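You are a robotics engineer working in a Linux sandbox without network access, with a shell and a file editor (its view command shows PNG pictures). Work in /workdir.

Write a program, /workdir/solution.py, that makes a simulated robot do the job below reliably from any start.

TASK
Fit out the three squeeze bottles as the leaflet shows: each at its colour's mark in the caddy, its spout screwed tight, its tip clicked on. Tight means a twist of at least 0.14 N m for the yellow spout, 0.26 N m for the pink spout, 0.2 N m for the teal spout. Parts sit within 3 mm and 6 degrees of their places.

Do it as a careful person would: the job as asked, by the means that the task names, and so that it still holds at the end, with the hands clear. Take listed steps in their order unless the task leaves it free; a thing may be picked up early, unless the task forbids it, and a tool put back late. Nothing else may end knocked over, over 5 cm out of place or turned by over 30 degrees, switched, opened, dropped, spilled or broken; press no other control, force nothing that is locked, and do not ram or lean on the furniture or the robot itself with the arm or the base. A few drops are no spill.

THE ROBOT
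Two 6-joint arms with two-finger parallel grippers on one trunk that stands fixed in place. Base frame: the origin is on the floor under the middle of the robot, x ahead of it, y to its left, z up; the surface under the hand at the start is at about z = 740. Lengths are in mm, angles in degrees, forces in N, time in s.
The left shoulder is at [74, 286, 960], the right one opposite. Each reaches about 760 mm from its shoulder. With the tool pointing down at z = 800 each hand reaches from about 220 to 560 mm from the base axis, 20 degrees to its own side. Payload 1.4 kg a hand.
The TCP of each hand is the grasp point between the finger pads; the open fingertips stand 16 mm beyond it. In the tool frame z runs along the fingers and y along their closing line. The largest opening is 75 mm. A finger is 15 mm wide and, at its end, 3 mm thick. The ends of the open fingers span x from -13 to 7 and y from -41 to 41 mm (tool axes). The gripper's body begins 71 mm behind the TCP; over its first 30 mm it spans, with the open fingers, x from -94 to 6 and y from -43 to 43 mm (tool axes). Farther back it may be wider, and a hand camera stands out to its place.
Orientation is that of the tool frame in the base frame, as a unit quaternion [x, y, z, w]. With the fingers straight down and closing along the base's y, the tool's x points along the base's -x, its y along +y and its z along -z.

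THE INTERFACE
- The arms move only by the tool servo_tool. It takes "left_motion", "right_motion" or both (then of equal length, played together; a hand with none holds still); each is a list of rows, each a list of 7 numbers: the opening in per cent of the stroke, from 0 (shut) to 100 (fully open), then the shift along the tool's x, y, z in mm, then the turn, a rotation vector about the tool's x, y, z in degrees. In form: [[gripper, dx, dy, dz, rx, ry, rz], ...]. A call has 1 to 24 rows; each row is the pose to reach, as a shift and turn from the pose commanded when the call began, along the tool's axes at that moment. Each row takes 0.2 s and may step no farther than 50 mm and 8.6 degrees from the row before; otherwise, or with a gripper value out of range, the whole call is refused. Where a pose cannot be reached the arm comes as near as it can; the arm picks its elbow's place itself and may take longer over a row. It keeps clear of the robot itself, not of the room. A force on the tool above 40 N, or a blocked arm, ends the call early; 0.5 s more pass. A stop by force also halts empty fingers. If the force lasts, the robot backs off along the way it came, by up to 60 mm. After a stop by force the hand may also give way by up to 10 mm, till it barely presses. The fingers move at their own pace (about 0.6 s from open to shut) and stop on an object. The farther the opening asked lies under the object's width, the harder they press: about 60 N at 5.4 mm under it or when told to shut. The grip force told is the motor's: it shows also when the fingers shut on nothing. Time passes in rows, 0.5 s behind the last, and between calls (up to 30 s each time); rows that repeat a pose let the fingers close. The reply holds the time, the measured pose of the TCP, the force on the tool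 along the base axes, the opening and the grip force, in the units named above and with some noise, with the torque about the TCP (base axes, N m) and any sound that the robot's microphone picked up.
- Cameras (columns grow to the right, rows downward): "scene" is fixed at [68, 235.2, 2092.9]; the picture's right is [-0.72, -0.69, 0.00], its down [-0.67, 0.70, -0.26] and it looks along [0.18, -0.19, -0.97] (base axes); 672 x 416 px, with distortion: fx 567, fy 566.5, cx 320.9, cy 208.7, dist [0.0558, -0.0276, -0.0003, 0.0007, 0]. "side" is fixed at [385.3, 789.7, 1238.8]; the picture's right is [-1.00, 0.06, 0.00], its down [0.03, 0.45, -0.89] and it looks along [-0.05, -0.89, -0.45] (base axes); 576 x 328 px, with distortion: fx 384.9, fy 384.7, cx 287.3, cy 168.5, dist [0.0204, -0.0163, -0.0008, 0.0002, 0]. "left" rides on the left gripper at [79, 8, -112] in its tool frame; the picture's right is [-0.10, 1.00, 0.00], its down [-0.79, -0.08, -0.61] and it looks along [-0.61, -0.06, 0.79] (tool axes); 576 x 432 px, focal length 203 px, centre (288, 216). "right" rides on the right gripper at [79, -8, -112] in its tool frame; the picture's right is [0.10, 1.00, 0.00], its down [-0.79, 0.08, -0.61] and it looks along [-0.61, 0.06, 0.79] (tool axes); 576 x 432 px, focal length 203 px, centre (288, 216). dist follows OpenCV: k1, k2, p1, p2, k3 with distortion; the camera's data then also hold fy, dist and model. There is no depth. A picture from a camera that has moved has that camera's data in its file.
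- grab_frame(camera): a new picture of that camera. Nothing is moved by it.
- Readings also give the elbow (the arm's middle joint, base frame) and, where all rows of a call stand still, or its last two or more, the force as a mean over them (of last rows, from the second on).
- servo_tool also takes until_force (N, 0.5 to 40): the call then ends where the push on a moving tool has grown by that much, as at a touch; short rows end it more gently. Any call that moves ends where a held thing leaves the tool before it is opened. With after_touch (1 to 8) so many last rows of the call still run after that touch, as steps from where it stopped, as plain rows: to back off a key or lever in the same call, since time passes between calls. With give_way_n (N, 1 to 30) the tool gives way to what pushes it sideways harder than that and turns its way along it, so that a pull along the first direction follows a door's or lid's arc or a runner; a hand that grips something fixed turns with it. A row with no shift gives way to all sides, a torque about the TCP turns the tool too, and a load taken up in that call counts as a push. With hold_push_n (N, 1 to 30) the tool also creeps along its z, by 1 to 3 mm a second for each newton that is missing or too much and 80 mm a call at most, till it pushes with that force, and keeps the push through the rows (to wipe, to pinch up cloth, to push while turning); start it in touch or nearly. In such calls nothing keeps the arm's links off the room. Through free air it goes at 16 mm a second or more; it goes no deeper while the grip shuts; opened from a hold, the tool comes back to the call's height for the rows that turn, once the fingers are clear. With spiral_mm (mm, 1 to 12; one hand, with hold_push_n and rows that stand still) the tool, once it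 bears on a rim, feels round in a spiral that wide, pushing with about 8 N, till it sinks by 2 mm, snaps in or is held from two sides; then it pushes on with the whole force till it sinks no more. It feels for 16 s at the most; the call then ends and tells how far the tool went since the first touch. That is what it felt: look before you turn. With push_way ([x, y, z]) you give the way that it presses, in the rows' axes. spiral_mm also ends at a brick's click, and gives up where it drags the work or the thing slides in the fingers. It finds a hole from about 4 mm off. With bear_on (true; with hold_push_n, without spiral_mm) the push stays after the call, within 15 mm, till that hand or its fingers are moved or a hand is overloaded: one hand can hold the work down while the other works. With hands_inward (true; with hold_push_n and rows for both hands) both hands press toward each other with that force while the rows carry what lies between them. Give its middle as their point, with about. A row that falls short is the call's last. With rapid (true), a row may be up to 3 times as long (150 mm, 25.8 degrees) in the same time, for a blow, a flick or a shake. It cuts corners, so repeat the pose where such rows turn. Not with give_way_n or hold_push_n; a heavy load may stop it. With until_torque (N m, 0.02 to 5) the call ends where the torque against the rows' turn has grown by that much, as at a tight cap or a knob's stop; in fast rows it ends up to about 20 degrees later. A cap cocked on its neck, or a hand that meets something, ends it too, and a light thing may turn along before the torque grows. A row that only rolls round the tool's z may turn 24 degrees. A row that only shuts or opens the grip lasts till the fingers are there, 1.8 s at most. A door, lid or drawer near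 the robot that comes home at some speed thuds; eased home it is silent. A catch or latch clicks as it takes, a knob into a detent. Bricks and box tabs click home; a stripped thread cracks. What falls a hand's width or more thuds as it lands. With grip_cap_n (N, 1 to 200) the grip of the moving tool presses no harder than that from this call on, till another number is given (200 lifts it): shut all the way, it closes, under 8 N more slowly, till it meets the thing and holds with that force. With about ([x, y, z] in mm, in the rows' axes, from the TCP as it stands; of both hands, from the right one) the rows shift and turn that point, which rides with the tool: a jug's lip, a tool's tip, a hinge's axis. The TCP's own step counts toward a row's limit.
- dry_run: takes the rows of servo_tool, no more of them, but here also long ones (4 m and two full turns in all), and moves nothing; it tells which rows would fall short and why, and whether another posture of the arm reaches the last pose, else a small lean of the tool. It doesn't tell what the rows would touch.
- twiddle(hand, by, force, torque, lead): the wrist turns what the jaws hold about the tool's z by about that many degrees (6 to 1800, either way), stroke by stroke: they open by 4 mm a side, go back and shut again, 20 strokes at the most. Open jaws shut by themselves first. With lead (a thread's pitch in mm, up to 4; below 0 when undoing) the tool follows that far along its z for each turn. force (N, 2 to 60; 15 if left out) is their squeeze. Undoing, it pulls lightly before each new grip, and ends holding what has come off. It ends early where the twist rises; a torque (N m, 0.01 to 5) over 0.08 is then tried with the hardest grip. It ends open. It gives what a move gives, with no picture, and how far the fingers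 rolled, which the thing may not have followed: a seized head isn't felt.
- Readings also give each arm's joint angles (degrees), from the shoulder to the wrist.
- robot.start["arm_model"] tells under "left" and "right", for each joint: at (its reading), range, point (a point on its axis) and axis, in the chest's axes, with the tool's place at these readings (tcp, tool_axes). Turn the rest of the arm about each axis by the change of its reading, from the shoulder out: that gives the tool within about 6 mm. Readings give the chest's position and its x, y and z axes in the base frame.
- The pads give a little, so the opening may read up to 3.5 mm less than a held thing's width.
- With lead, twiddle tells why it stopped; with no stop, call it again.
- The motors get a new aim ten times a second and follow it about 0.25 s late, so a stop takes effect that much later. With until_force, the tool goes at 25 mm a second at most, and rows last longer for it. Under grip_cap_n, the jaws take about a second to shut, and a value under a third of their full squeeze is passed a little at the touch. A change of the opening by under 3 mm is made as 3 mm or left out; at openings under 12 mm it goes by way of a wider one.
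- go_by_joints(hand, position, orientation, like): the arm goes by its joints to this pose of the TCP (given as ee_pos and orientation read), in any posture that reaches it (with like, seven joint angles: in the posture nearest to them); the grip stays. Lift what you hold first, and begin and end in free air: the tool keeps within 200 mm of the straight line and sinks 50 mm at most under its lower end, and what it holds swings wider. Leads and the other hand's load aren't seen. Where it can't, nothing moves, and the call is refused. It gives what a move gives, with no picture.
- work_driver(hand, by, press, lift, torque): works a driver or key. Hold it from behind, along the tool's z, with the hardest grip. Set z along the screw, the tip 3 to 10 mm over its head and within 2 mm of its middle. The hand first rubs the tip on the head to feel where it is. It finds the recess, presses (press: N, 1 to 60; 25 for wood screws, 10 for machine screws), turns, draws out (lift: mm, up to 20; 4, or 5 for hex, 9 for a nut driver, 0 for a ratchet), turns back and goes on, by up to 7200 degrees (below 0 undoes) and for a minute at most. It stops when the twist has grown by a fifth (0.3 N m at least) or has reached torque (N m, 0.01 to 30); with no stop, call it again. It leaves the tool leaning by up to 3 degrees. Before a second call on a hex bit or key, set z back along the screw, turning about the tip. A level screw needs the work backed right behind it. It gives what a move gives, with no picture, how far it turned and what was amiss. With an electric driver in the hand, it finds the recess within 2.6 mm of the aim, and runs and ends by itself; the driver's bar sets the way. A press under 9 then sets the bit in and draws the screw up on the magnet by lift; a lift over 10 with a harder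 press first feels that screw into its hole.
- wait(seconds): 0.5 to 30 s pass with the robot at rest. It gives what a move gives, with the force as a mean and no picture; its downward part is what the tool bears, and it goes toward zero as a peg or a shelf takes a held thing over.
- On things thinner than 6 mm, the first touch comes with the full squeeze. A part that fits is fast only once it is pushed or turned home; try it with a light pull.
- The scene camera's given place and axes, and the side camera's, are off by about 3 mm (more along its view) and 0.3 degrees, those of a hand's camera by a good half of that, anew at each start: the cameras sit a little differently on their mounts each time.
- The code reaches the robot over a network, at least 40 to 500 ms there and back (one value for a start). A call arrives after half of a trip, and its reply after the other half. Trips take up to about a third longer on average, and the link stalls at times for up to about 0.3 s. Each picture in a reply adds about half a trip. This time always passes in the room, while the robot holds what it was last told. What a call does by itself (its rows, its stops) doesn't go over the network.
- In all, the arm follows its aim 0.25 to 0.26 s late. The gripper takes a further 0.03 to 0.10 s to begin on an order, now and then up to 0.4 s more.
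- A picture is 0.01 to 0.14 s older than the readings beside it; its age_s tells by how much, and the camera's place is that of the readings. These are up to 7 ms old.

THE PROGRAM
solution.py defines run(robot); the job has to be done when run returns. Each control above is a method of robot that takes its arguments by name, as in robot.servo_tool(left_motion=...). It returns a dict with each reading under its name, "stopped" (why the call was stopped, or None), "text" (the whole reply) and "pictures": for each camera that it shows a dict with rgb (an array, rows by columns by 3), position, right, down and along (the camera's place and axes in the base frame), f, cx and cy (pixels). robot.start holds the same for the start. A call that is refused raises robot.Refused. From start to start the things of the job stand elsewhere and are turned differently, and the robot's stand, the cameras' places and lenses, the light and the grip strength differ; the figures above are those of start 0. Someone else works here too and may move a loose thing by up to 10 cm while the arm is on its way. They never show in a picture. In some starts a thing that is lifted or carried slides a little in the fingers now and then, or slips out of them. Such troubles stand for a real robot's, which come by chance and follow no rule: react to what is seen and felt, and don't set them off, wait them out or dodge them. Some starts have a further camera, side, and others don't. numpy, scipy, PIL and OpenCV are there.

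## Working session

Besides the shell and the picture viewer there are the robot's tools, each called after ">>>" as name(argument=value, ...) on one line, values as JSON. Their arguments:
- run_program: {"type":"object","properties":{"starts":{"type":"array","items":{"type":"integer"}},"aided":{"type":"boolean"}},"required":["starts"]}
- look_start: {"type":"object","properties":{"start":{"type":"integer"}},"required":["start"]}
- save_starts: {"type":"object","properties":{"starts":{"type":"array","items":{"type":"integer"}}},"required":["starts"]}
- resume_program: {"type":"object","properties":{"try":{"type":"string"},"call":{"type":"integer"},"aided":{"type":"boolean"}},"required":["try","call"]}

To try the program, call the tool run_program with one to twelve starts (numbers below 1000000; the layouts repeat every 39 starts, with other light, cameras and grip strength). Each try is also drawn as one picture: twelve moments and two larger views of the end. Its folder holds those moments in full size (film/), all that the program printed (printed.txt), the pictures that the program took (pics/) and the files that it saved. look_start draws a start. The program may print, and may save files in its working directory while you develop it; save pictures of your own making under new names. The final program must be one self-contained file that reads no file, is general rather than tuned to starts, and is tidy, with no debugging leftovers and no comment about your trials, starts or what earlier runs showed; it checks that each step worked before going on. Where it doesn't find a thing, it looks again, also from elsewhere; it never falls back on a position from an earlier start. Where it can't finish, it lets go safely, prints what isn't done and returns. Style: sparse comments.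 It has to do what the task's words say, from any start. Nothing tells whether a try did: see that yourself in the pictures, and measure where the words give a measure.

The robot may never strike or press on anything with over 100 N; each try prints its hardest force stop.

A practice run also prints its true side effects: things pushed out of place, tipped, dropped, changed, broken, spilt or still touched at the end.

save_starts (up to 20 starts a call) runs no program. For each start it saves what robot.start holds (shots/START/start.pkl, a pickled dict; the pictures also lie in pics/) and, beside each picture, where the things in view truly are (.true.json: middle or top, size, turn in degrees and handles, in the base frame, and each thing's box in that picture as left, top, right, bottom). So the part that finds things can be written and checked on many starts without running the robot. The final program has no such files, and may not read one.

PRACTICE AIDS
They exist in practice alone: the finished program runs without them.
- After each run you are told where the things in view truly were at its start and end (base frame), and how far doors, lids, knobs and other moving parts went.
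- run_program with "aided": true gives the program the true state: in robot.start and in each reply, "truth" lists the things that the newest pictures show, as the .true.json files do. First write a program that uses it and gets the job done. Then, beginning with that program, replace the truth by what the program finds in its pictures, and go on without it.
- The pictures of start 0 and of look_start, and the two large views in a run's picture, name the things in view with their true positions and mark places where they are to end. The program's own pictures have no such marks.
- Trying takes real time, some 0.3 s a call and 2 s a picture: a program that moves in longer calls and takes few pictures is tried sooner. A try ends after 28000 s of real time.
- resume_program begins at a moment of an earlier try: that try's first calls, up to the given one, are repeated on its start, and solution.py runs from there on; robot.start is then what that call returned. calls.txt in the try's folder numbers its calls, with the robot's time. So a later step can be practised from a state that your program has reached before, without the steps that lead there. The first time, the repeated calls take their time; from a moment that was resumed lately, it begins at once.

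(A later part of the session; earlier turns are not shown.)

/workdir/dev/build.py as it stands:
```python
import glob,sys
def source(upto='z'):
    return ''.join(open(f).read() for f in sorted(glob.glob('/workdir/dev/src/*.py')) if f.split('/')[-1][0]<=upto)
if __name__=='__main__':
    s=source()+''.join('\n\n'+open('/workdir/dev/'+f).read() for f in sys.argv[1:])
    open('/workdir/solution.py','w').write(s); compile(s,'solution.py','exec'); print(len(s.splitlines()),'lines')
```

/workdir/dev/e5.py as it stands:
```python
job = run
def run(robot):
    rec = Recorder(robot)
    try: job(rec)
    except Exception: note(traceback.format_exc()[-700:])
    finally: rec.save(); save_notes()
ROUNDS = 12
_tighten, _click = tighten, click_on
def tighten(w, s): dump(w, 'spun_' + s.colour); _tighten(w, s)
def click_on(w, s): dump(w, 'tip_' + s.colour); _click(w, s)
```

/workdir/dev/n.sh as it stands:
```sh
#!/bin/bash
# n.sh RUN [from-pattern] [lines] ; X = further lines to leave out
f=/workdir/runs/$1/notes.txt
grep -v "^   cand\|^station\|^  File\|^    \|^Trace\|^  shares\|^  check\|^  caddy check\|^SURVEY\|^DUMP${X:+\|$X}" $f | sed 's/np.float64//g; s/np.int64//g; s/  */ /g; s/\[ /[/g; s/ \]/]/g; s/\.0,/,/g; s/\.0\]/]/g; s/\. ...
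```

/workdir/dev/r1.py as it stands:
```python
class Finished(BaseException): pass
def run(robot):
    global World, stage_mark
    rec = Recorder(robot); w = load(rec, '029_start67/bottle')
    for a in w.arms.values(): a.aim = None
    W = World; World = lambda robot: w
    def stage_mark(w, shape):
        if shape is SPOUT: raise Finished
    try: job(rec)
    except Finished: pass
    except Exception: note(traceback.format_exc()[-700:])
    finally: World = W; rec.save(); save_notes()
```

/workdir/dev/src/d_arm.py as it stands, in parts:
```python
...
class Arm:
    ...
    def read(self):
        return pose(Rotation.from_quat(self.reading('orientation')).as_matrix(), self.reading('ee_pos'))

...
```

>>> resume_program(try="029_start67", call=195, aided=true)

```text
start 67: the program ran to its end; ended at 388 s after 0 calls; force stops 0; side effects: none; picture: runs/030_start67/film.png
truly, at the start (base frame, mm): bottle caddy middle [400.0, -90.0, 767.0], turned -90.0 degrees; yellow squeeze bottle middle [430.0, 70.0, 801.0], turned -159.0 degrees; pink squeeze bottle middle [399.0, 172.0, 801.0], turned 113.0 degrees; teal squeeze bottle middle [273.0, 137.0, 801.0], turned 129.0 degrees; yellow spout middle [478.0, -353.0, 756.0], turned 67.0 degrees; yellow tip middle [305.0, -160.0, 758.0], turned -90.0 degrees; pink spout middle [315.0, -221.0, 765.0], turned 170.0 degrees; pink tip middle [344.0, -4.0, 755.0], turned 2.0 degrees; teal spout middle [371.0, -302.0, 765.0], turned 47.0 degrees; teal tip middle [321.0, -119.0, 755.0], turned -20.0 degrees; bottle board middle [365.0, -90.0, 744.0], turned -90.0 degrees; bottle leaflet middle [645.0, -85.0, 873.0], turned -77.0 degrees
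truly, at the end (base frame, mm): bottle caddy middle [369.0, -93.0, 767.0], turned -21.0 degrees; yellow squeeze bottle middle [500.0, 20.0, 761.0], turned -157.0 degrees; pink squeeze bottle middle [369.0, -92.0, 809.0], turned 84.0 degrees; teal squeeze bottle middle [426.0, -115.0, 809.0], turned -173.0 degrees; yellow spout middle [478.0, -353.0, 756.0], turned 67.0 degrees; yellow tip middle [305.0, -160.0, 758.0], turned -90.0 degrees; pink spout middle [315.0, -219.0, 765.0], turned 80.0 degrees; pink tip middle [345.0, -7.0, 755.0], turned -77.0 degrees; teal spout middle [372.0, -304.0, 765.0], turned -42.0 degrees; teal tip middle [394.0, -425.0, 746.0], turned -119.0 degrees; bottle board middle [365.0, -90.0, 744.0], turned -90.0 degrees; bottle leaflet middle [645.0, -85.0, 873.0], turned -77.0 degrees
```

```bash
cd /workdir/dev; tail -12 ../runs/030_start67/notes.txt
```

```text
Traceback (most recent call last):
  File "solution.py", line 2831, in run
    try: job(rec)
         ^^^
NameError: name 'job' is not defined
```

```bash
cd /workdir/dev; sed -i '1i job = run' r1.py; tail -12 debug.py | head -3; python - <<'E'
s=open('/workdir/dev/debug.py').read(); print(s[-420:])
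E
python build.py debug.py r1.py
```

```text
def stage_mark(w, shape):
    if REC[0] and not any(p.on_caddy is not None for p in w.parts.values() if p.shape is shape): dump(w, shape.name)
def trouble_mark(w, t): note('TROUBLE', t, 'call', REC[0].base + len(REC[0].log) - 1, traceback.extract_tb(t.__traceback__)[-2].name); save_notes()
places), tools={h: a.tool() for h, a in w.arms.items()},
                shot=getattr(w, 'last_shot_T', None), shots=getattr(w, 'last_shots', None), errors=w.errors.copy())
_look, _init = World.look, World.__init__
def _looking(w, arm, **k):
    shot = _look(w, arm, **k); w.last_shot_T = shot.T; return shot
def _starting(w, robot):
    _init(w, robot); robot.world = w
World.look, World.__init__ = _looking, _starting

2835 lines
```

>>> resume_program(try="029_start67", call=195, aided=true)

```text
start 67: the program ran to its end; ended at 548 s after 81 calls; force stops 0; side effects: none; picture: runs/031_start67/film.png
truly, at the start (base frame, mm): bottle caddy middle [400.0, -90.0, 767.0], turned -90.0 degrees; yellow squeeze bottle middle [430.0, 70.0, 801.0], turned -159.0 degrees; pink squeeze bottle middle [399.0, 172.0, 801.0], turned 113.0 degrees; teal squeeze bottle middle [273.0, 137.0, 801.0], turned 129.0 degrees; yellow spout middle [478.0, -353.0, 756.0], turned 67.0 degrees; yellow tip middle [305.0, -160.0, 758.0], turned -90.0 degrees; pink spout middle [315.0, -221.0, 765.0], turned 170.0 degrees; pink tip middle [344.0, -4.0, 755.0], turned 2.0 degrees; teal spout middle [371.0, -302.0, 765.0], turned 47.0 degrees; teal tip middle [321.0, -119.0, 755.0], turned -20.0 degrees; bottle board middle [365.0, -90.0, 744.0], turned -90.0 degrees; bottle leaflet middle [645.0, -85.0, 873.0], turned -77.0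 degrees
truly, at the end (base frame, mm): bottle caddy middle [368.0, -94.0, 767.0], turned -20.0 degrees; yellow squeeze bottle middle [310.0, -72.0, 809.0], turned 121.0 degrees; pink squeeze bottle middle [368.0, -93.0, 809.0], turned 85.0 degrees; teal squeeze bottle middle [426.0, -115.0, 809.0], turned -173.0 degrees; yellow spout middle [478.0, -353.0, 756.0], turned 67.0 degrees; yellow tip middle [305.0, -160.0, 758.0], turned -90.0 degrees; pink spout middle [315.0, -219.0, 765.0], turned 80.0 degrees; pink tip middle [345.0, -7.0, 755.0], turned -77.0 degrees; teal spout middle [372.0, -304.0, 765.0], turned -42.0 degrees; teal tip middle [394.0, -425.0, 746.0], turned -119.0 degrees; bottle board middle [365.0, -90.0, 744.0], turned -90.0 degrees; bottle leaflet middle [645.0, -85.0, 873.0], turned -77.0 degrees
```

```bash
cd /workdir/dev; ./n.sh 031_start67 "" 45
```

```text
MOVE ybottle via left 102 [0 0 12] [496 15 772] l26 > [305 246 773] l12 cost 8.91 call 26 true [500, 20, 761] y-157 t90
loose ybottle 0.63 0.95 0.94 [0.5 -0.2 0.5] 0.40
loose ybottle 0.57 0.77 0.87 [-0.3 0.9 0.5] 0.31
gripped ybottle 0.61 41.80 26.0
held ybottle 0.91 0.91 [-1.6 -0.2 -1.2] [0.2 0.2 1]
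held ybottle 1.03 1.03 [-0.7 -0.2 -0.6] [0.1 -2.2 0.4]
down ybottle 1.91 741.05 88.69
loose ybottle 0.69 0.96 0.93 [0.2 0.6 0.6] 0.38
MOVE ybottle last left 50 [0 0 4] [318 270 765] l-40 > [310 -75 826] l50 cost 4.28 call 47 true [300, 262, 762] y-26 t90
loose ybottle 0.61 0.96 0.95 [-0.7 -0.2 -0.5] 0.62
loose ybottle 0.51 0.96 0.94 [-0.9 -0.3 0.2] 0.42
loose ybottle 0.49 0.96 0.94 [0.7 0.3 0.1] 0.41
gripped ybottle 0.73 42.10 20.9
held ybottle 1.02 1.02 [-0.7 -0.2 -0.6] [1 0 -1.2]
held ybottle 1.02 1.02 [0.1 -0.3 -0] [0.8 0.1 -1]
 off 9.42 1.54 0.28
held ybottle 1.02 1.02 [0 -0.3 -0.1] [0.8 -0 -1]
 off 3.53 1.14 0.70
 dipped 2.19 [1.7 -3.3]
put ybottle slant 0 left 2.19 [1.7 -3.3] true [311, -73, 810] y121 t1 true [478, -353, 756] y67 t90
fitted ybottle 0.63 0.96 [-0.7 0.4 0]
left ybottle 0.96 true [310, -72, 809] y121 t0
```

```bash
cd /workdir/dev; python build.py debug.py e5.py; rm -rf src_old6; cp -r src src_old6
```

```text
2832 lines
```

>>> run_program(starts=[108,110,111,113,114,116,112,109,115,80,81,85], aided=true)

```text
start 108: the program ran to its end; ended at 1201 s after 613 calls; force stops 6, the hardest at 45 N; side effects: sq teal spout is still touched; picture: runs/032_start108/film.png
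truly, at the start (base frame, mm): bottle caddy middle [490.0, -45.0, 767.0], turned -88.0 degrees; yellow squeeze bottle middle [467.0, 129.0, 801.0], turned 103.0 degrees; pink squeeze bottle middle [415.0, 291.0, 761.0], turned 8.0 degrees; teal squeeze bottle middle [367.0, 141.0, 801.0], turned -124.0 degrees; yellow spout middle [564.0, -342.0, 752.0], turned 129.0 degrees; yellow tip middle [381.0, -91.0, 755.0], turned 3.0 degrees; pink spout middle [370.0, -259.0, 765.0], turned 134.0 degrees; pink tip middle [360.0, 2.0, 755.0], turned 41.0 degrees; teal spout middle [494.0, -268.0, 765.0], turned -3.0 degrees; teal tip middle [358.0, -57.0, 755.0], turned -12.0 degrees; bottle board middle [455.0, -46.0, 744.0], turned -88.0 degrees
truly, at the end (base frame, mm): bottle caddy middle [441.0, -13.0, 767.0], turned -23.0 degrees; yellow squeeze bottle middle [384.0, 12.0, 809.0], turned 102.0 degrees; pink squeeze bottle middle [442.0, -13.0, 809.0], turned -92.0 degrees; teal squeeze bottle middle [405.0, -205.0, 803.0], turned -159.0 degrees; yellow spout middle [384.0, 12.0, 875.0], turned -132.0 degrees; yellow tip middle [384.0, -91.0, 755.0], turned -3.0 degrees; pink spout middle [442.0, -13.0, 875.0], turned -70.0 degrees; pink tip middle [317.0, 79.0, 746.0], turned -26.0 degrees; teal spout middle [415.0, -203.0, 868.0], turned -163.0 degrees; teal tip middle [300.0, -76.0, 746.0], turned 27.0 degrees; bottle board middle [455.0, -46.0, 744.0], turned -88.0 degrees; bottle leaflet middle [761.0, -128.0, 873.0], turned -84.0 degrees
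[ WARN:0@103.909] global loadsave.cpp:1063 imwrite_ Unsupported depth image for selected encoder is fallbacked to CV_8U.
Trouble: the yellow spout is not where it was
Trouble: the right arm was stopped
Trouble: the right arm was stopped
Trouble: the right arm was stopped
Trouble: the right arm was stopped
Trouble: the right arm was stopped
Trouble: the right arm was stopped
Not done: pink spout, yellow spout, teal spout, pink tip, yellow tip, teal tip

start 110: the program ran to its end; ended at 1612 s after 863 calls; force stops 0; side effects: none; picture: runs/032_start110/film.png
truly, at the start (base frame, mm): bottle caddy middle [395.0, 13.0, 767.0], turned -92.0 degrees; yellow squeeze bottle middle [420.0, 169.0, 801.0], turned 8.0 degrees; pink squeeze bottle middle [445.0, 264.0, 801.0], turned 172.0 degrees; teal squeeze bottle middle [365.0, 254.0, 801.0], turned 146.0 degrees; yellow spout middle [380.0, -316.0, 752.0], turned 69.0 degrees; yellow tip middle [238.0, 40.0, 746.0], turned -8.0 degrees; pink spout middle [312.0, -190.0, 765.0], turned -124.0 degrees; pink tip middle [294.0, 56.0, 755.0], turned 126.0 degrees; teal spout middle [412.0, -227.0, 765.0], turned -11.0 degrees; teal tip middle [326.0, -25.0, 755.0], turned -161.0 degrees; bottle board middle [360.0, 15.0, 744.0], turned -92.0 degrees; bottle leaflet middle [670.0, -97.0, 873.0], turned -107.0 degrees
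truly, at the end (base frame, mm): bottle caddy middle [375.0, -79.0, 767.0], turned -23.0 degrees; yellow squeeze bottle middle [317.0, -55.0, 809.0], turned -35.0 degrees; pink squeeze bottle middle [375.0, -79.0, 809.0], turned 78.0 degrees; teal squeeze bottle middle [432.0, -102.0, 809.0], turned 89.0 degrees; yellow spout middle [317.0, -55.0, 870.0], turned 86.0 degrees; yellow tip middle [317.0, -55.0, 889.0], turned 69.0 degrees; pink spout middle [375.0, -79.0, 870.0], turned 34.0 degrees; pink tip middle [375.0, -79.0, 889.0], turned -107.0 degrees; teal spout middle [432.0, -102.0, 870.0], turned 37.0 degrees; teal tip middle [432.0, -102.0, 889.0], turned -76.0 degrees
[ WARN:0@96.247] global loadsave.cpp:1063 imwrite_ Unsupported depth image for selected encoder is fallbacked to CV_8U.
Trouble: the teal spout is not where it was
All three bottles are fitted out.

start 111: the program ran to its end; ended at 1343 s after 704 calls; force stops 0; side effects: none; picture: runs/032_start111/film.png
truly, at the start (base frame, mm): bottle caddy middle [473.0, 158.0, 767.0], turned 96.0 degrees; yellow squeeze bottle middle [500.0, 296.0, 801.0], turned -93.0 degrees; pink squeeze bottle middle [500.0, 359.0, 801.0], turned 103.0 degrees; teal squeeze bottle middle [259.0, 325.0, 761.0], turned 93.0 degrees; yellow spout middle [403.0, -193.0, 752.0], turned -54.0 degrees; yellow tip middle [360.0, 44.0, 758.0], turned -90.0 degrees; pink spout middle [334.0, -81.0, 765.0], turned -105.0 degrees; pink tip middle [345.0, 211.0, 755.0], turned 35.0 degrees; teal spout middle [435.0, -25.0, 765.0], turned -76.0 degrees; teal tip middle [341.0, 78.0, 755.0], turned 11.0 degrees; bottle board middle [421.0, 114.0, 744.0], turned -90.0 degrees
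truly, at the end (base frame, mm): bottle caddy middle [417.0, 89.0, 767.0], turned 19.0 degrees; yellow squeeze bottle middle [359.0, 69.0, 809.0], turned -179.0 degrees; pink squeeze bottle middle [418.0, 89.0, 809.0], turned 3.0 degrees; teal squeeze bottle middle [476.0, 109.0, 809.0], turned 122.0 degrees; yellow spout middle [359.0, 69.0, 870.0], turned 12.0 degrees; yellow tip middle [359.0, 69.0, 889.0], turned -99.0 degrees; pink spout middle [418.0, 89.0, 870.0], turned 83.0 degrees; pink tip middle [418.0, 89.0, 889.0], turned 107.0 degrees; teal spout middle [476.0, 109.0, 870.0], turned 68.0 degrees; teal tip middle [476.0, 109.0, 889.0], turned -122.0 degrees
[ WARN:0@97.157] global loadsave.cpp:1063 imwrite_ Unsupported depth image for selected encoder is fallbacked to CV_8U.
All three bottles are fitted out.

start 113: the program ran to its end; ended at 1618 s after 858 calls; force stops 0; side effects: none; picture: runs/032_start113/film.png
truly, at the start (base frame, mm): bottle caddy middle [450.0, 10.0, 767.0], turned -90.0 degrees; yellow squeeze bottle middle [460.0, 175.0, 801.0], turned -90.0 degrees; pink squeeze bottle middle [441.0, 270.0, 801.0], turned -108.0 degrees; teal squeeze bottle middle [367.0, 266.0, 801.0], turned 23.0 degrees; yellow spout middle [540.0, -258.0, 756.0], turned 65.0 degrees; yellow tip middle [355.0, -60.0, 758.0], turned -90.0 degrees; pink spout middle [407.0, -128.0, 765.0], turned -9.0 degrees; pink tip middle [388.0, 49.0, 755.0], turned 115.0 degrees; teal spout middle [510.0, -149.0, 765.0], turned -108.0 degrees; teal tip middle [332.0, 27.0, 755.0], turned 71.0 degrees; bottle board middle [415.0, 10.0, 744.0], turned -90.0 degrees; bottle leaflet middle [704.0, 0.0, 873.0], turned -102.0 degrees
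truly, at the end (base frame, mm): bottle caddy middle [406.0, 45.0, 767.0], turned -168.0 degrees; yellow squeeze bottle middle [467.0, 58.0, 809.0], turned -90.0 degrees; pink squeeze bottle middle [406.0, 45.0, 809.0], turned 171.0 degrees; teal squeeze bottle middle [346.0, 32.0, 809.0], turned -120.0 degrees; yellow spout middle [467.0, 58.0, 870.0], turned 135.0 degrees; yellow tip middle [467.0, 58.0, 889.0], turned -83.0 degrees; pink spout middle [406.0, 45.0, 870.0], turned 129.0 degrees; pink tip middle [406.0, 45.0, 889.0], turned -86.0 degrees; teal spout middle [346.0, 32.0, 870.0], turned -130.0 degrees; teal tip middle [346.0, 32.0, 889.0], turned 112.0 degrees
[ WARN:0@165.696] global loadsave.cpp:1063 imwrite_ Unsupported depth image for selected encoder is fallbacked to CV_8U.
Trouble: no free way for the left arm
All three bottles are fitted out.

start 114: the program ran to its end; ended at 1916 s after 974 calls; force stops 0; side effects: none; picture: runs/032_start114/film.png
truly, at the start (base frame, mm): bottle caddy middle [498.0, -4.0, 767.0], turned -176.0 degrees; yellow squeeze bottle middle [523.0, 148.0, 801.0], turned 34.0 degrees; pink squeeze bottle middle [540.0, 227.0, 801.0], turned -88.0 degrees; teal squeeze bottle middle [471.0, 222.0, 801.0], turned 60.0 degrees; yellow spout middle [539.0, -311.0, 765.0], turned -44.0 degrees; yellow tip middle [432.0, -101.0, 755.0], turned 45.0 degrees; pink spout middle [387.0, -151.0, 765.0], turned 44.0 degrees; pink tip middle [449.0, 87.0, 755.0], turned 64.0 degrees; teal spout middle [512.0, -230.0, 765.0], turned 63.0 degrees; teal tip middle [375.0, -6.0, 755.0], turned -16.0 degrees; bottle board middle [465.0, -40.0, 744.0], turned -90.0 degrees
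truly, at the end (base frame, mm): bottle caddy middle [439.0, -14.0, 767.0], turned 168.0 degrees; yellow squeeze bottle middle [499.0, -27.0, 809.0], turned -10.0 degrees; pink squeeze bottle middle [438.0, -13.0, 809.0], turned -159.0 degrees; teal squeeze bottle middle [378.0, -1.0, 809.0], turned 29.0 degrees; yellow spout middle [499.0, -27.0, 870.0], turned 65.0 degrees; yellow tip middle [499.0, -27.0, 889.0], turned 139.0 degrees; pink spout middle [438.0, -13.0, 870.0], turned -92.0 degrees; pink tip middle [438.0, -13.0, 889.0], turned 96.0 degrees; teal spout middle [378.0, -1.0, 870.0], turned 89.0 degrees; teal tip middle [378.0, -1.0, 889.0], turned -32.0 degrees
[ WARN:0@192.237] global loadsave.cpp:1063 imwrite_ Unsupported depth image for selected encoder is fallbacked to CV_8U.
Trouble: the left arm was stopped
All three bottles are fitted out.

start 116: the program ran to its end; ended at 1636 s after 846 calls; force stops 0; side effects: none; picture: runs/032_start116/film.png
truly, at the start (base frame, mm): bottle caddy middle [485.0, 33.0, 767.0], turned 87.0 degrees; yellow squeeze bottle middle [460.0, 175.0, 801.0], turned -90.0 degrees; pink squeeze bottle middle [585.0, 214.0, 761.0], turned -87.0 degrees; teal squeeze bottle middle [363.0, 238.0, 801.0], turned 21.0 degrees; yellow spout middle [506.0, -267.0, 765.0], turned -15.0 degrees; yellow tip middle [306.0, -69.0, 746.0], turned 94.0 degrees; pink spout middle [370.0, -205.0, 765.0], turned 15.0 degrees; pink tip middle [265.0, 63.0, 746.0], turned 27.0 degrees; teal spout middle [424.0, -153.0, 765.0], turned 16.0 degrees; teal tip middle [327.0, 19.0, 755.0], turned 97.0 degrees; bottle board middle [415.0, 10.0, 744.0], turned -90.0 degrees; bottle leaflet middle [718.0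, 123.0, 873.0], turned -104.0 degrees
truly, at the end (base frame, mm): bottle caddy middle [428.0, 31.0, 767.0], turned 27.0 degrees; yellow squeeze bottle middle [373.0, 3.0, 809.0], turned -139.0 degrees; pink squeeze bottle middle [428.0, 31.0, 809.0], turned -122.0 degrees; teal squeeze bottle middle [484.0, 58.0, 809.0], turned -15.0 degrees; yellow spout middle [373.0, 3.0, 870.0], turned 50.0 degrees; yellow tip middle [373.0, 3.0, 889.0], turned -71.0 degrees; pink spout middle [428.0, 31.0, 870.0], turned -31.0 degrees; pink tip middle [428.0, 31.0, 889.0], turned -88.0 degrees; teal spout middle [484.0, 58.0, 870.0], turned 90.0 degrees; teal tip middle [484.0, 58.0, 889.0], turned 111.0 degrees
[ WARN:0@103.028] global loadsave.cpp:1063 imwrite_ Unsupported depth image for selected encoder is fallbacked to CV_8U.
All three bottles are fitted out.

start 112: the program ran to its end; ended at 1871 s after 951 calls; force stops 0; side effects: none; picture: runs/032_start112/film.png
truly, at the start (base frame, mm): bottle caddy middle [621.0, -92.0, 766.0], turned -94.0 degrees; yellow squeeze bottle middle [522.0, 52.0, 801.0], turned 153.0 degrees; pink squeeze bottle middle [563.0, 132.0, 801.0], turned 143.0 degrees; teal squeeze bottle middle [463.0, 173.0, 801.0], turned -63.0 degrees; yellow spout middle [523.0, -360.0, 765.0], turned -62.0 degrees; yellow tip middle [430.0, -121.0, 755.0], turned 58.0 degrees; pink spout middle [409.0, -262.0, 765.0], turned 13.0 degrees; pink tip middle [496.0, -15.0, 755.0], turned -67.0 degrees; teal spout middle [521.0, -285.0, 765.0], turned 16.0 degrees; teal tip middle [425.0, -67.0, 755.0], turned -80.0 degrees; bottle board middle [513.0, -96.0, 744.0], turned -92.0 degrees
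truly, at the end (base frame, mm): bottle caddy middle [488.0, -6.0, 767.0], turned -26.0 degrees; yellow squeeze bottle middle [431.0, 21.0, 809.0], turned 107.0 degrees; pink squeeze bottle middle [487.0, -6.0, 809.0], turned 86.0 degrees; teal squeeze bottle middle [543.0, -34.0, 809.0], turned -127.0 degrees; yellow spout middle [431.0, 21.0, 870.0], turned 37.0 degrees; yellow tip middle [431.0, 21.0, 889.0], turned -133.0 degrees; pink spout middle [487.0, -6.0, 870.0], turned -156.0 degrees; pink tip middle [487.0, -6.0, 889.0], turned -38.0 degrees; teal spout middle [543.0, -34.0, 870.0], turned 55.0 degrees; teal tip middle [543.0, -34.0, 889.0], turned -104.0 degrees
[ WARN:0@114.813] global loadsave.cpp:1063 imwrite_ Unsupported depth image for selected encoder is fallbacked to CV_8U.
Trouble: the pink spout is not where it was
All three bottles are fitted out.

start 109: the program ran to its end; ended at 1561 s after 799 calls; force stops 0; side effects: none; picture: runs/032_start109/film.png
truly, at the start (base frame, mm): bottle caddy middle [473.0, 150.0, 766.0], turned 108.0 degrees; yellow squeeze bottle middle [408.0, 294.0, 801.0], turned -78.0 degrees; pink squeeze bottle middle [486.0, 443.0, 761.0], turned -21.0 degrees; teal squeeze bottle middle [343.0, 349.0, 801.0], turned -173.0 degrees; yellow spout middle [485.0, -156.0, 755.0], turned -179.0 degrees; yellow tip middle [275.0, 41.0, 755.0], turned 49.0 degrees; pink spout middle [369.0, -120.0, 765.0], turned 58.0 degrees; pink tip middle [320.0, 210.0, 755.0], turned -22.0 degrees; teal spout middle [431.0, -29.0, 765.0], turned -52.0 degrees; teal tip middle [327.0, 139.0, 755.0], turned 20.0 degrees; bottle board middle [365.0, 110.0, 744.0], turned -90.0 degrees; bottle leaflet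 middle [672.0, 35.0, 873.0], turned -84.0 degrees
truly, at the end (base frame, mm): bottle caddy middle [381.0, 50.0, 767.0], turned -161.0 degrees; yellow squeeze bottle middle [439.0, 70.0, 809.0], turned -146.0 degrees; pink squeeze bottle middle [381.0, 50.0, 809.0], turned -130.0 degrees; teal squeeze bottle middle [323.0, 30.0, 809.0], turned 29.0 degrees; yellow spout middle [439.0, 70.0, 870.0], turned 95.0 degrees; yellow tip middle [439.0, 70.0, 889.0], turned -95.0 degrees; pink spout middle [381.0, 50.0, 870.0], turned 155.0 degrees; pink tip middle [381.0, 50.0, 889.0], turned 51.0 degrees; teal spout middle [323.0, 30.0, 870.0], turned -125.0 degrees; teal tip middle [323.0, 30.0, 889.0], turned -73.0 degrees
[ WARN:0@103.860] global loadsave.cpp:1063 imwrite_ Unsupported depth image for selected encoder is fallbacked to CV_8U.
Trouble: the pink bottle is not where it was
All three bottles are fitted out.

start 115: the program ran to its end; ended at 1521 s after 754 calls; force stops 0; side effects: none; picture: runs/032_start115/film.png
truly, at the start (base frame, mm): bottle caddy middle [523.0, 44.0, 766.0], turned 99.0 degrees; yellow squeeze bottle middle [513.0, 214.0, 801.0], turned -159.0 degrees; pink squeeze bottle middle [448.0, 291.0, 801.0], turned 119.0 degrees; teal squeeze bottle middle [378.0, 242.0, 801.0], turned -91.0 degrees; yellow spout middle [488.0, -328.0, 752.0], turned -140.0 degrees; yellow tip middle [331.0, -20.0, 755.0], turned -38.0 degrees; pink spout middle [339.0, -134.0, 765.0], turned -137.0 degrees; pink tip middle [322.0, 86.0, 755.0], turned 119.0 degrees; teal spout middle [419.0, -184.0, 765.0], turned -168.0 degrees; teal tip middle [366.0, 0.0, 755.0], turned 1.0 degrees; bottle board middle [414.0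, 36.0, 744.0], turned -91.0 degrees
truly, at the end (base frame, mm): bottle caddy middle [409.0, -44.0, 767.0], turned 159.0 degrees; yellow squeeze bottle middle [466.0, -66.0, 809.0], turned 133.0 degrees; pink squeeze bottle middle [409.0, -44.0, 809.0], turned 32.0 degrees; teal squeeze bottle middle [351.0, -21.0, 809.0], turned -144.0 degrees; yellow spout middle [466.0, -66.0, 870.0], turned 68.0 degrees; yellow tip middle [466.0, -66.0, 889.0], turned -91.0 degrees; pink spout middle [409.0, -44.0, 870.0], turned 47.0 degrees; pink tip middle [409.0, -44.0, 889.0], turned -124.0 degrees; teal spout middle [351.0, -21.0, 870.0], turned 101.0 degrees; teal tip middle [351.0, -21.0, 889.0], turned -62.0 degrees
[ WARN:0@96.718] global loadsave.cpp:1063 imwrite_ Unsupported depth image for selected encoder is fallbacked to CV_8U.
All three bottles are fitted out.

start 80: the program ran to its end; ended at 1519 s after 785 calls; force stops 0; side effects: none; picture: runs/032_start80/film.png
truly, at the start (base frame, mm): bottle caddy middle [500.0, 60.0, 767.0], turned -90.0 degrees; yellow squeeze bottle middle [456.0, 230.0, 801.0], turned -117.0 degrees; pink squeeze bottle middle [543.0, 309.0, 801.0], turned 134.0 degrees; teal squeeze bottle middle [302.0, 309.0, 761.0], turned 91.0 degrees; yellow spout middle [458.0, -187.0, 765.0], turned -141.0 degrees; yellow tip middle [405.0, -10.0, 758.0], turned -90.0 degrees; pink spout middle [401.0, -108.0, 765.0], turned 103.0 degrees; pink tip middle [405.0, 184.0, 755.0], turned 32.0 degrees; teal spout middle [549.0, -115.0, 765.0], turned 108.0 degrees; teal tip middle [421.0, 45.0, 755.0], turned -58.0 degrees; bottle board middle [465.0, 60.0, 744.0], turned -90.0 degrees
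truly, at the end (base frame, mm): bottle caddy middle [455.0, 88.0, 767.0], turned -152.0 degrees; yellow squeeze bottle middle [509.0, 116.0, 809.0], turned -142.0 degrees; pink squeeze bottle middle [454.0, 88.0, 809.0], turned 64.0 degrees; teal squeeze bottle middle [400.0, 60.0, 809.0], turned -43.0 degrees; yellow spout middle [509.0, 116.0, 870.0], turned 151.0 degrees; yellow tip middle [509.0, 116.0, 889.0], turned -48.0 degrees; pink spout middle [454.0, 88.0, 870.0], turned -101.0 degrees; pink tip middle [454.0, 88.0, 889.0], turned 109.0 degrees; teal spout middle [400.0, 60.0, 870.0], turned 113.0 degrees; teal tip middle [400.0, 60.0, 889.0], turned -87.0 degrees
[ WARN:0@95.977] global loadsave.cpp:1063 imwrite_ Unsupported depth image for selected encoder is fallbacked to CV_8U.
All three bottles are fitted out.

start 81: the program ran to its end; ended at 1636 s after 867 calls; force stops 0; side effects: none; picture: runs/032_start81/film.png
truly, at the start (base frame, mm): bottle caddy middle [520.0, 58.0, 767.0], turned 127.0 degrees; yellow squeeze bottle middle [542.0, 209.0, 801.0], turned 84.0 degrees; pink squeeze bottle middle [619.0, 317.0, 784.0], turned -18.0 degrees; teal squeeze bottle middle [452.0, 226.0, 801.0], turned 85.0 degrees; yellow spout middle [487.0, -195.0, 765.0], turned -30.0 degrees; yellow tip middle [336.0, 15.0, 746.0], turned -137.0 degrees; pink spout middle [347.0, -191.0, 752.0], turned 52.0 degrees; pink tip middle [401.0, 159.0, 755.0], turned -6.0 degrees; teal spout middle [530.0, -105.0, 765.0], turned -3.0 degrees; teal tip middle [357.0, 114.0, 750.0], turned -153.0 degrees; bottle board middle [465.0, 60.0, 744.0], turned -90.0 degrees
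truly, at the end (base frame, mm): bottle caddy middle [453.0, 22.0, 767.0], turned -150.0 degrees; yellow squeeze bottle middle [507.0, 53.0, 809.0], turned 64.0 degrees; pink squeeze bottle middle [453.0, 23.0, 809.0], turned -166.0 degrees; teal squeeze bottle middle [399.0, -8.0, 809.0], turned -6.0 degrees; yellow spout middle [507.0, 53.0, 870.0], turned 120.0 degrees; yellow tip middle [507.0, 53.0, 889.0], turned -116.0 degrees; pink spout middle [453.0, 23.0, 870.0], turned 86.0 degrees; pink tip middle [453.0, 23.0, 889.0], turned 67.0 degrees; teal spout middle [399.0, -8.0, 870.0], turned 81.0 degrees; teal tip middle [399.0, -8.0, 889.0], turned -45.0 degrees
[ WARN:0@95.424] global loadsave.cpp:1063 imwrite_ Unsupported depth image for selected encoder is fallbacked to CV_8U.
All three bottles are fitted out.

start 85: the program ran to its end; ended at 1928 s after 954 calls; force stops 1, the hardest at 40 N; side effects: none; picture: runs/032_start85/film.png
truly, at the start (base frame, mm): bottle caddy middle [390.0, 85.0, 767.0], turned -95.0 degrees; yellow squeeze bottle middle [437.0, 242.0, 801.0], turned 164.0 degrees; pink squeeze bottle middle [474.0, 341.0, 801.0], turned 69.0 degrees; teal squeeze bottle middle [290.0, 303.0, 801.0], turned -15.0 degrees; yellow spout middle [319.0, -194.0, 756.0], turned 141.0 degrees; yellow tip middle [306.0, 58.0, 755.0], turned 75.0 degrees; pink spout middle [256.0, -97.0, 765.0], turned 39.0 degrees; pink tip middle [248.0, 151.0, 749.0], turned -154.0 degrees; teal spout middle [441.0, -58.0, 765.0], turned 20.0 degrees; teal tip middle [270.0, 126.0, 755.0], turned 31.0 degrees; bottle board middle [356.0, 88.0, 744.0], turned -95.0 degrees; bottle leaflet middle [655.0, 208.0, 873.0], turned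 -80.0 degrees
truly, at the end (base frame, mm): bottle caddy middle [372.0, 70.0, 767.0], turned -153.0 degrees; yellow squeeze bottle middle [427.0, 99.0, 809.0], turned 130.0 degrees; pink squeeze bottle middle [373.0, 70.0, 809.0], turned -20.0 degrees; teal squeeze bottle middle [317.0, 42.0, 809.0], turned -178.0 degrees; yellow spout middle [427.0, 99.0, 870.0], turned -44.0 degrees; yellow tip middle [427.0, 99.0, 889.0], turned 114.0 degrees; pink spout middle [373.0, 70.0, 870.0], turned 121.0 degrees; pink tip middle [373.0, 70.0, 889.0], turned -27.0 degrees; teal spout middle [317.0, 42.0, 870.0], turned 60.0 degrees; teal tip middle [317.0, 42.0, 889.0], turned 51.0 degrees
[ WARN:0@97.079] global loadsave.cpp:1063 imwrite_ Unsupported depth image for selected encoder is fallbacked to CV_8U.
Trouble: the left arm was stopped
Trouble: the grip missed the teal spout
All three bottles are fitted out.
```

```bash
cd /workdir/dev && ls && wc -l src/* && python t50.py 032 220 | head -60
```

```text
a.png
bottle.pkl
build.py
cal.pkl
cv.py
debug.py
e1.py
e2.py
e3.py
e4.py
e5.py
e6.py
e7.py
e8.py
e_common.py
ed.py
fake.py
hv.py
i_handle_old.py
kin.py
lm.py
lv.py
lv2.py
lv3.py
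mv.py
n.sh
notes.txt
out
ov.py
p1.py
p2.py
p3.py
pm.py
r1.py
redump.py
rel.py
replay.py
restate.py
rv.py
scn.py
snap102.png
snap129.png
snap138.png
snap84.png
snap86.png
snap96.png
src
src_old1
src_old2
src_old3
src_old4
src_old5
src_old6
sv.py
t0.py
t1.py
t10.py
t11.py
t12.py
t13.py
t14.py
t15.py
t16.py
t17.py
t18.py
t19.py
t2.py
t20.py
t21.py
t22.py
t23.py
t24.py
t25.py
t26.py
t27.py
t28.py
t29.py
t3.py
t30.py
t31.py
t32.py
t33.py
t34.py
t35.py
t36.py
t37.py
t38.py
t39.py
t4.py
t40.py
t41.py
t42.py
t43.py
t44.py
t45.py
t46.py
t47.py
t48.py
t49.py
t5.py
t50.py
t51.py
t52.py
t53.py
t54.py
t55.py
t56.py
t57.py
t58.pkl
t58.py
t59.py
t6.py
t60.py
t61.py
t62.py
t63.py
t64.py
t65.py
t7.py
t8.py
t9.py
v0.py
x1.py
x2.py
x3.py
x_base.py
   202 src/a_geometry.py
   160 src/b_shapes.py
   292 src/c_pictures.py
   273 src/d_arm.py
   396 src/e_world.py
   145 src/f_parts.py
    99 src/g_survey.py
   218 src/h_plan.py
   171 src/i_station.py
   249 src/j_handle.py
   354 src/k_fit.py
   153 src/l_run.py
  2712 total
tart108 the yellow spout is not where it was call 254 set_down < loose yellow spout 0.08 0.14 0.03 [-3.1 5. -0. ] 8.31 ERR [ 8 24  1] tilt 118/118
tart108 the right arm was stopped call 588 settle < STOPPED stopped in row 4 (right hand): the force on the tool passed its limit at 40 N (the readings are from after the stop); the commanded pose is now the measured one [] 
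tart108 the right arm was stopped call 597 line < STOPPED stopped in row 16 (right hand): the force on the tool passed its limit at 42 N (the readings are from after the stop); the commanded pose is now the measured one [] 
tart108 the right arm was stopped call 601 pass_through < STOPPED stopped in row 9 (right hand): the force on the tool passed its limit at 43 N (the readings are from after the stop); the commanded pose is now the measured one [] 
tart108 the right arm was stopped call 605 pass_through < STOPPED stopped in row 8 (right hand): the force on the tool passed its limit at 45 N (the readings are from after the stop); the commanded pose is now the measured one [] 
tart108 the right arm was stopped call 609 pass_through < STOPPED stopped in row 4 (right hand): the force on the tool passed its limit at 40 N (the readings are from after the stop); the commanded pose is now the measured one [] 
tart109 the pink bottle is not where it was call 96 sight < loose pink bottle 0.11 0.45 0.22 [-4.1 -2.5 0. ] 0.02 ERR [-9 -5  0] tilt 0/0
tart110 the teal spout is not where it was call 324 sight <  nearby 0.12 0.83 [-1.6 -3. 0.5] ERR [-8  0  1] tilt 0/0
tart112 the pink spout is not where it was call 215 sight < loose pink spout 0.00 0.04 0.00 [1. 0.2 0.2] 3.61 ERR [ 43 -70   1] tilt 89/90
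tart113 no free way for the left arm call 683 close_in < NO WAY [-36.4 9.7 23.2 -55.1 28.5 56.5] [-55.1 25.6 26.7 -63.7 -0.8 -3.1] 
tart114 the left arm was stopped call 698 pass_through < STOPPED stopped in row 12 (left hand): the held thing left the tool; the commanded pose is now the measured one [] 
start85 the left arm was stopped call 33 line < STOPPED stopped in row 5 (left hand): the force on the tool passed its limit at 40 N (the readings are from after the stop); the commanded pose is now the measured one [] 
start85 pink tip < loose pink tip 0.35 0.67 0.58 [ 1.8 -0.3 0. ] 0.02 
start85 the grip missed the teal spout call 552 spin_on < fitted teal spout 0.02 0.04 [ 3.1 0.3 -0. ] ERR [ -45   87 -109] tilt 0/90
```

```bash
cd /workdir/dev && cat n.sh && cat build.py && cat e5.py && cat debug.py
```

```text
#!/bin/bash
# n.sh RUN [from-pattern] [lines] ; X = further lines to leave out
f=/workdir/runs/$1/notes.txt
grep -v "^   cand\|^station\|^  File\|^    \|^Trace\|^  shares\|^  check\|^  caddy check\|^SURVEY\|^DUMP${X:+\|$X}" $f | sed 's/np.float64//g; s/np.int64//g; s/  */ /g; s/\[ /[/g; s/ \]/]/g; s/\.0,/,/g; s/\.0\]/]/g; s/\. / /g; s/\.\]/]/g; s/yellow /y/g; s/pink /p/g; s/teal /t/g' | if [ -n "$2" ]; then grep -m1 -A${3:-20} "$2"; else tail -n ${3:-12}; fi | cut -c1-${W:-170}
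import glob,sys
def source(upto='z'):
    return ''.join(open(f).read() for f in sorted(glob.glob('/workdir/dev/src/*.py')) if f.split('/')[-1][0]<=upto)
if __name__=='__main__':
    s=source()+''.join('\n\n'+open('/workdir/dev/'+f).read() for f in sys.argv[1:])
    open('/workdir/solution.py','w').write(s); compile(s,'solution.py','exec'); print(len(s.splitlines()),'lines')
job = run
def run(robot):
    rec = Recorder(robot)
    try: job(rec)
    except Exception: note(traceback.format_exc()[-700:])
    finally: rec.save(); save_notes()
ROUNDS = 12
_tighten, _click = tighten, click_on
def tighten(w, s): dump(w, 'spun_' + s.colour); _tighten(w, s)
def click_on(w, s): dump(w, 'tip_' + s.colour); _click(w, s)
import pickle, time, traceback
np.set_printoptions(precision=2, suppress=True, linewidth=170)


class Recorder:
    def __init__(s, robot):
        s.robot, s.start, s.Refused, s.log, s.truth = robot, robot.start, robot.Refused, [], {}
        s.base = 0; s.world = None; REC[0] = s; s.keep('start', {}, robot.start)

    def keep(s, name, k, r):
        for t in r.get('truth', []):
            s.truth[t['name']] = t
        r = dict(r)
        if 'pictures' in r:
            r['pictures'] = {c: dict(p, rgb=cv2.imencode('.png', p['rgb'])[1]) for c, p in r['pictures'].items() if c in SIDE}
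        if s.world and s.log and not isinstance(s.log[-1][2], str): s.log[-1][2]['_state'] = state(s.world)
        s.log.append((name, k, r))

    def __getattr__(s, name):
        def call(**k):
            try:
                r = getattr(s.robot, name)(**k)
            except s.Refused as e:
                s.log.append((name, k, str(e)))
                raise
            s.keep(name, k, r)
            return r
        return call

    def save(s):
        pickle.dump(s.log, open('log.pkl', 'wb'))


def true_frame(w, rec):
    """Takes the program's frame to the true one, by the board."""
    b = rec.truth['bottle board']; B = w.places['board']
    T = pose(rz(rad(b['yaw'])), b['centre'])
    if T[:3, 0] @ B[:3, 0] < 0: T = T @ pose(rz(np.pi), [0, 0, 0])
    return T @ inv(B)


def compare(w, rec, parts=None):
    G = true_frame(w, rec); out = []
    for p in parts or w.parts.values():
        t = rec.truth.get(str(p).replace('bottle', 'squeeze bottle'))
        if p.T is None or t is None: out.append(f'{p}: {"NOT FOUND" if p.T is None else "no truth"}'); continue
        out.append('%s: %.2f %s t%d/%d' % (p, getattr(p, 'score', 0), (apply(G, p.middle) - t['centre']).round(1), round(p.tilt), t['tilt']))
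    if not parts:
        t = rec.truth['bottle caddy']; C = G @ w.places['caddy']
        out.append('caddy %s yaw %.1f t%.0f/%d' % ((C[:3, 3] - t['centre']).round(1), (np.degrees(np.arctan2(C[1, 0], C[0, 0])) - t['yaw'] + 180) % 360 - 180, angle(C[:3, 2], UP), t['tilt']))
    return ' | '.join(out)


NOTES = []


def note(*a):
    NOTES.append(' '.join('%.2f' % x if isinstance(x, float) else str(np.round(x, 1)) if isinstance(x, np.ndarray) else str(x) for x in a))


def save_notes():
    open('notes.txt', 'w').write('\n'.join(NOTES) + '\n')


REC = [None]
def truth(p):
    t = REC[0] and REC[0].truth.get(str(p).replace('bottle', 'squeeze bottle'))
    return 'true %s y%d t%d' % (t['centre'], t['yaw'], t['tilt']) if t else ''
def desc(T): return '%s l%d' % (T[:3, 3].round().astype(int), angle(-T[:3, 2], UP) * np.sign(-T[2, 0]))
def describe(w, part, m, last):
    note('MOVE', part, 'last' if last else 'via', m.grasp.arm.hand, round(m.grasp.lean), m.grasp.point, desc(m.pick), '>', desc(m.place), 'cost', m.cost, 'call', len(REC[0].log) if REC[0] else '', truth(part))
def snapshot(shot, point):
    if not hasattr(shot, 'rgb'): return ''
    u, v = shot.project(point).round().astype(int); name = 'snap%d.png' % len(NOTES)
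    cv2.imwrite(name, cv2.getRectSubPix(shot.rgb, (40, 40), (float(u), float(v)))[..., ::-1]); return name


class Keep(pickle.Pickler):
    def persistent_id(s, o):
        if isinstance(o, Recorder): return 'robot'
        if isinstance(o, Shape): return o.name.upper()
        if isinstance(o, type) and globals().get(o.__name__) is o: return o.__name__
def dump(w, tag):
    reply, w.reply = w.reply, None
    with open(tag + '.pkl', 'wb') as f: Keep(f).dump((w, REC[0].truth, REC[0].base + len(REC[0].log) - 1))
    w.reply = reply; note('DUMP', tag, 'call', REC[0].base + len(REC[0].log) - 1, 't', reply['time_s']); save_notes()
def load(rec, path):
    u = type('U', (pickle.Unpickler,), {'persistent_load': lambda s, n: rec if n == 'robot' else globals()[n]})
    w, t, rec.base = u(open('/workdir/runs/' + path + '.pkl', 'rb')).load(); w.reply = rec.start; rec.truth = {**t, **rec.truth}
    for h, a in w.arms.items(): a.error = w.errors[w.SLOT[h]]
    rec.world = w
    return w
def sounds(r): return {k[-22:]: v for k, v in r.items() if v and 'allow' not in k and not k.startswith(('left_', 'right_', 'chest', 'time', 'text', 'truth', 'pictures', '_'))}
def force(arm): r = arm.world.reply; return np.array(r.get(arm.hand + '_mean force', r[arm.hand + '_wrist_force']))
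def stage_mark(w, shape):
    if REC[0] and not any(p.on_caddy is not None for p in w.parts.values() if p.shape is shape): dump(w, shape.name)
def trouble_mark(w, t): note('TROUBLE', t, 'call', REC[0].base + len(REC[0].log) - 1, traceback.extract_tb(t.__traceback__)[-2].name); save_notes()
def state(w):
    return dict(parts={str(p): p.T for p in w.parts.values() if p.T is not None}, places=dict(w.places), tools={h: a.tool() for h, a in w.arms.items()},
                shot=getattr(w, 'last_shot_T', None), shots=getattr(w, 'last_shots', None), errors=w.errors.copy())
_look, _init = World.look, World.__init__
def _looking(w, arm, **k):
    shot = _look(w, arm, **k); w.last_shot_T = shot.T; return shot
def _starting(w, robot):
    _init(w, robot); robot.world = w
World.look, World.__init__ = _looking, _starting
```

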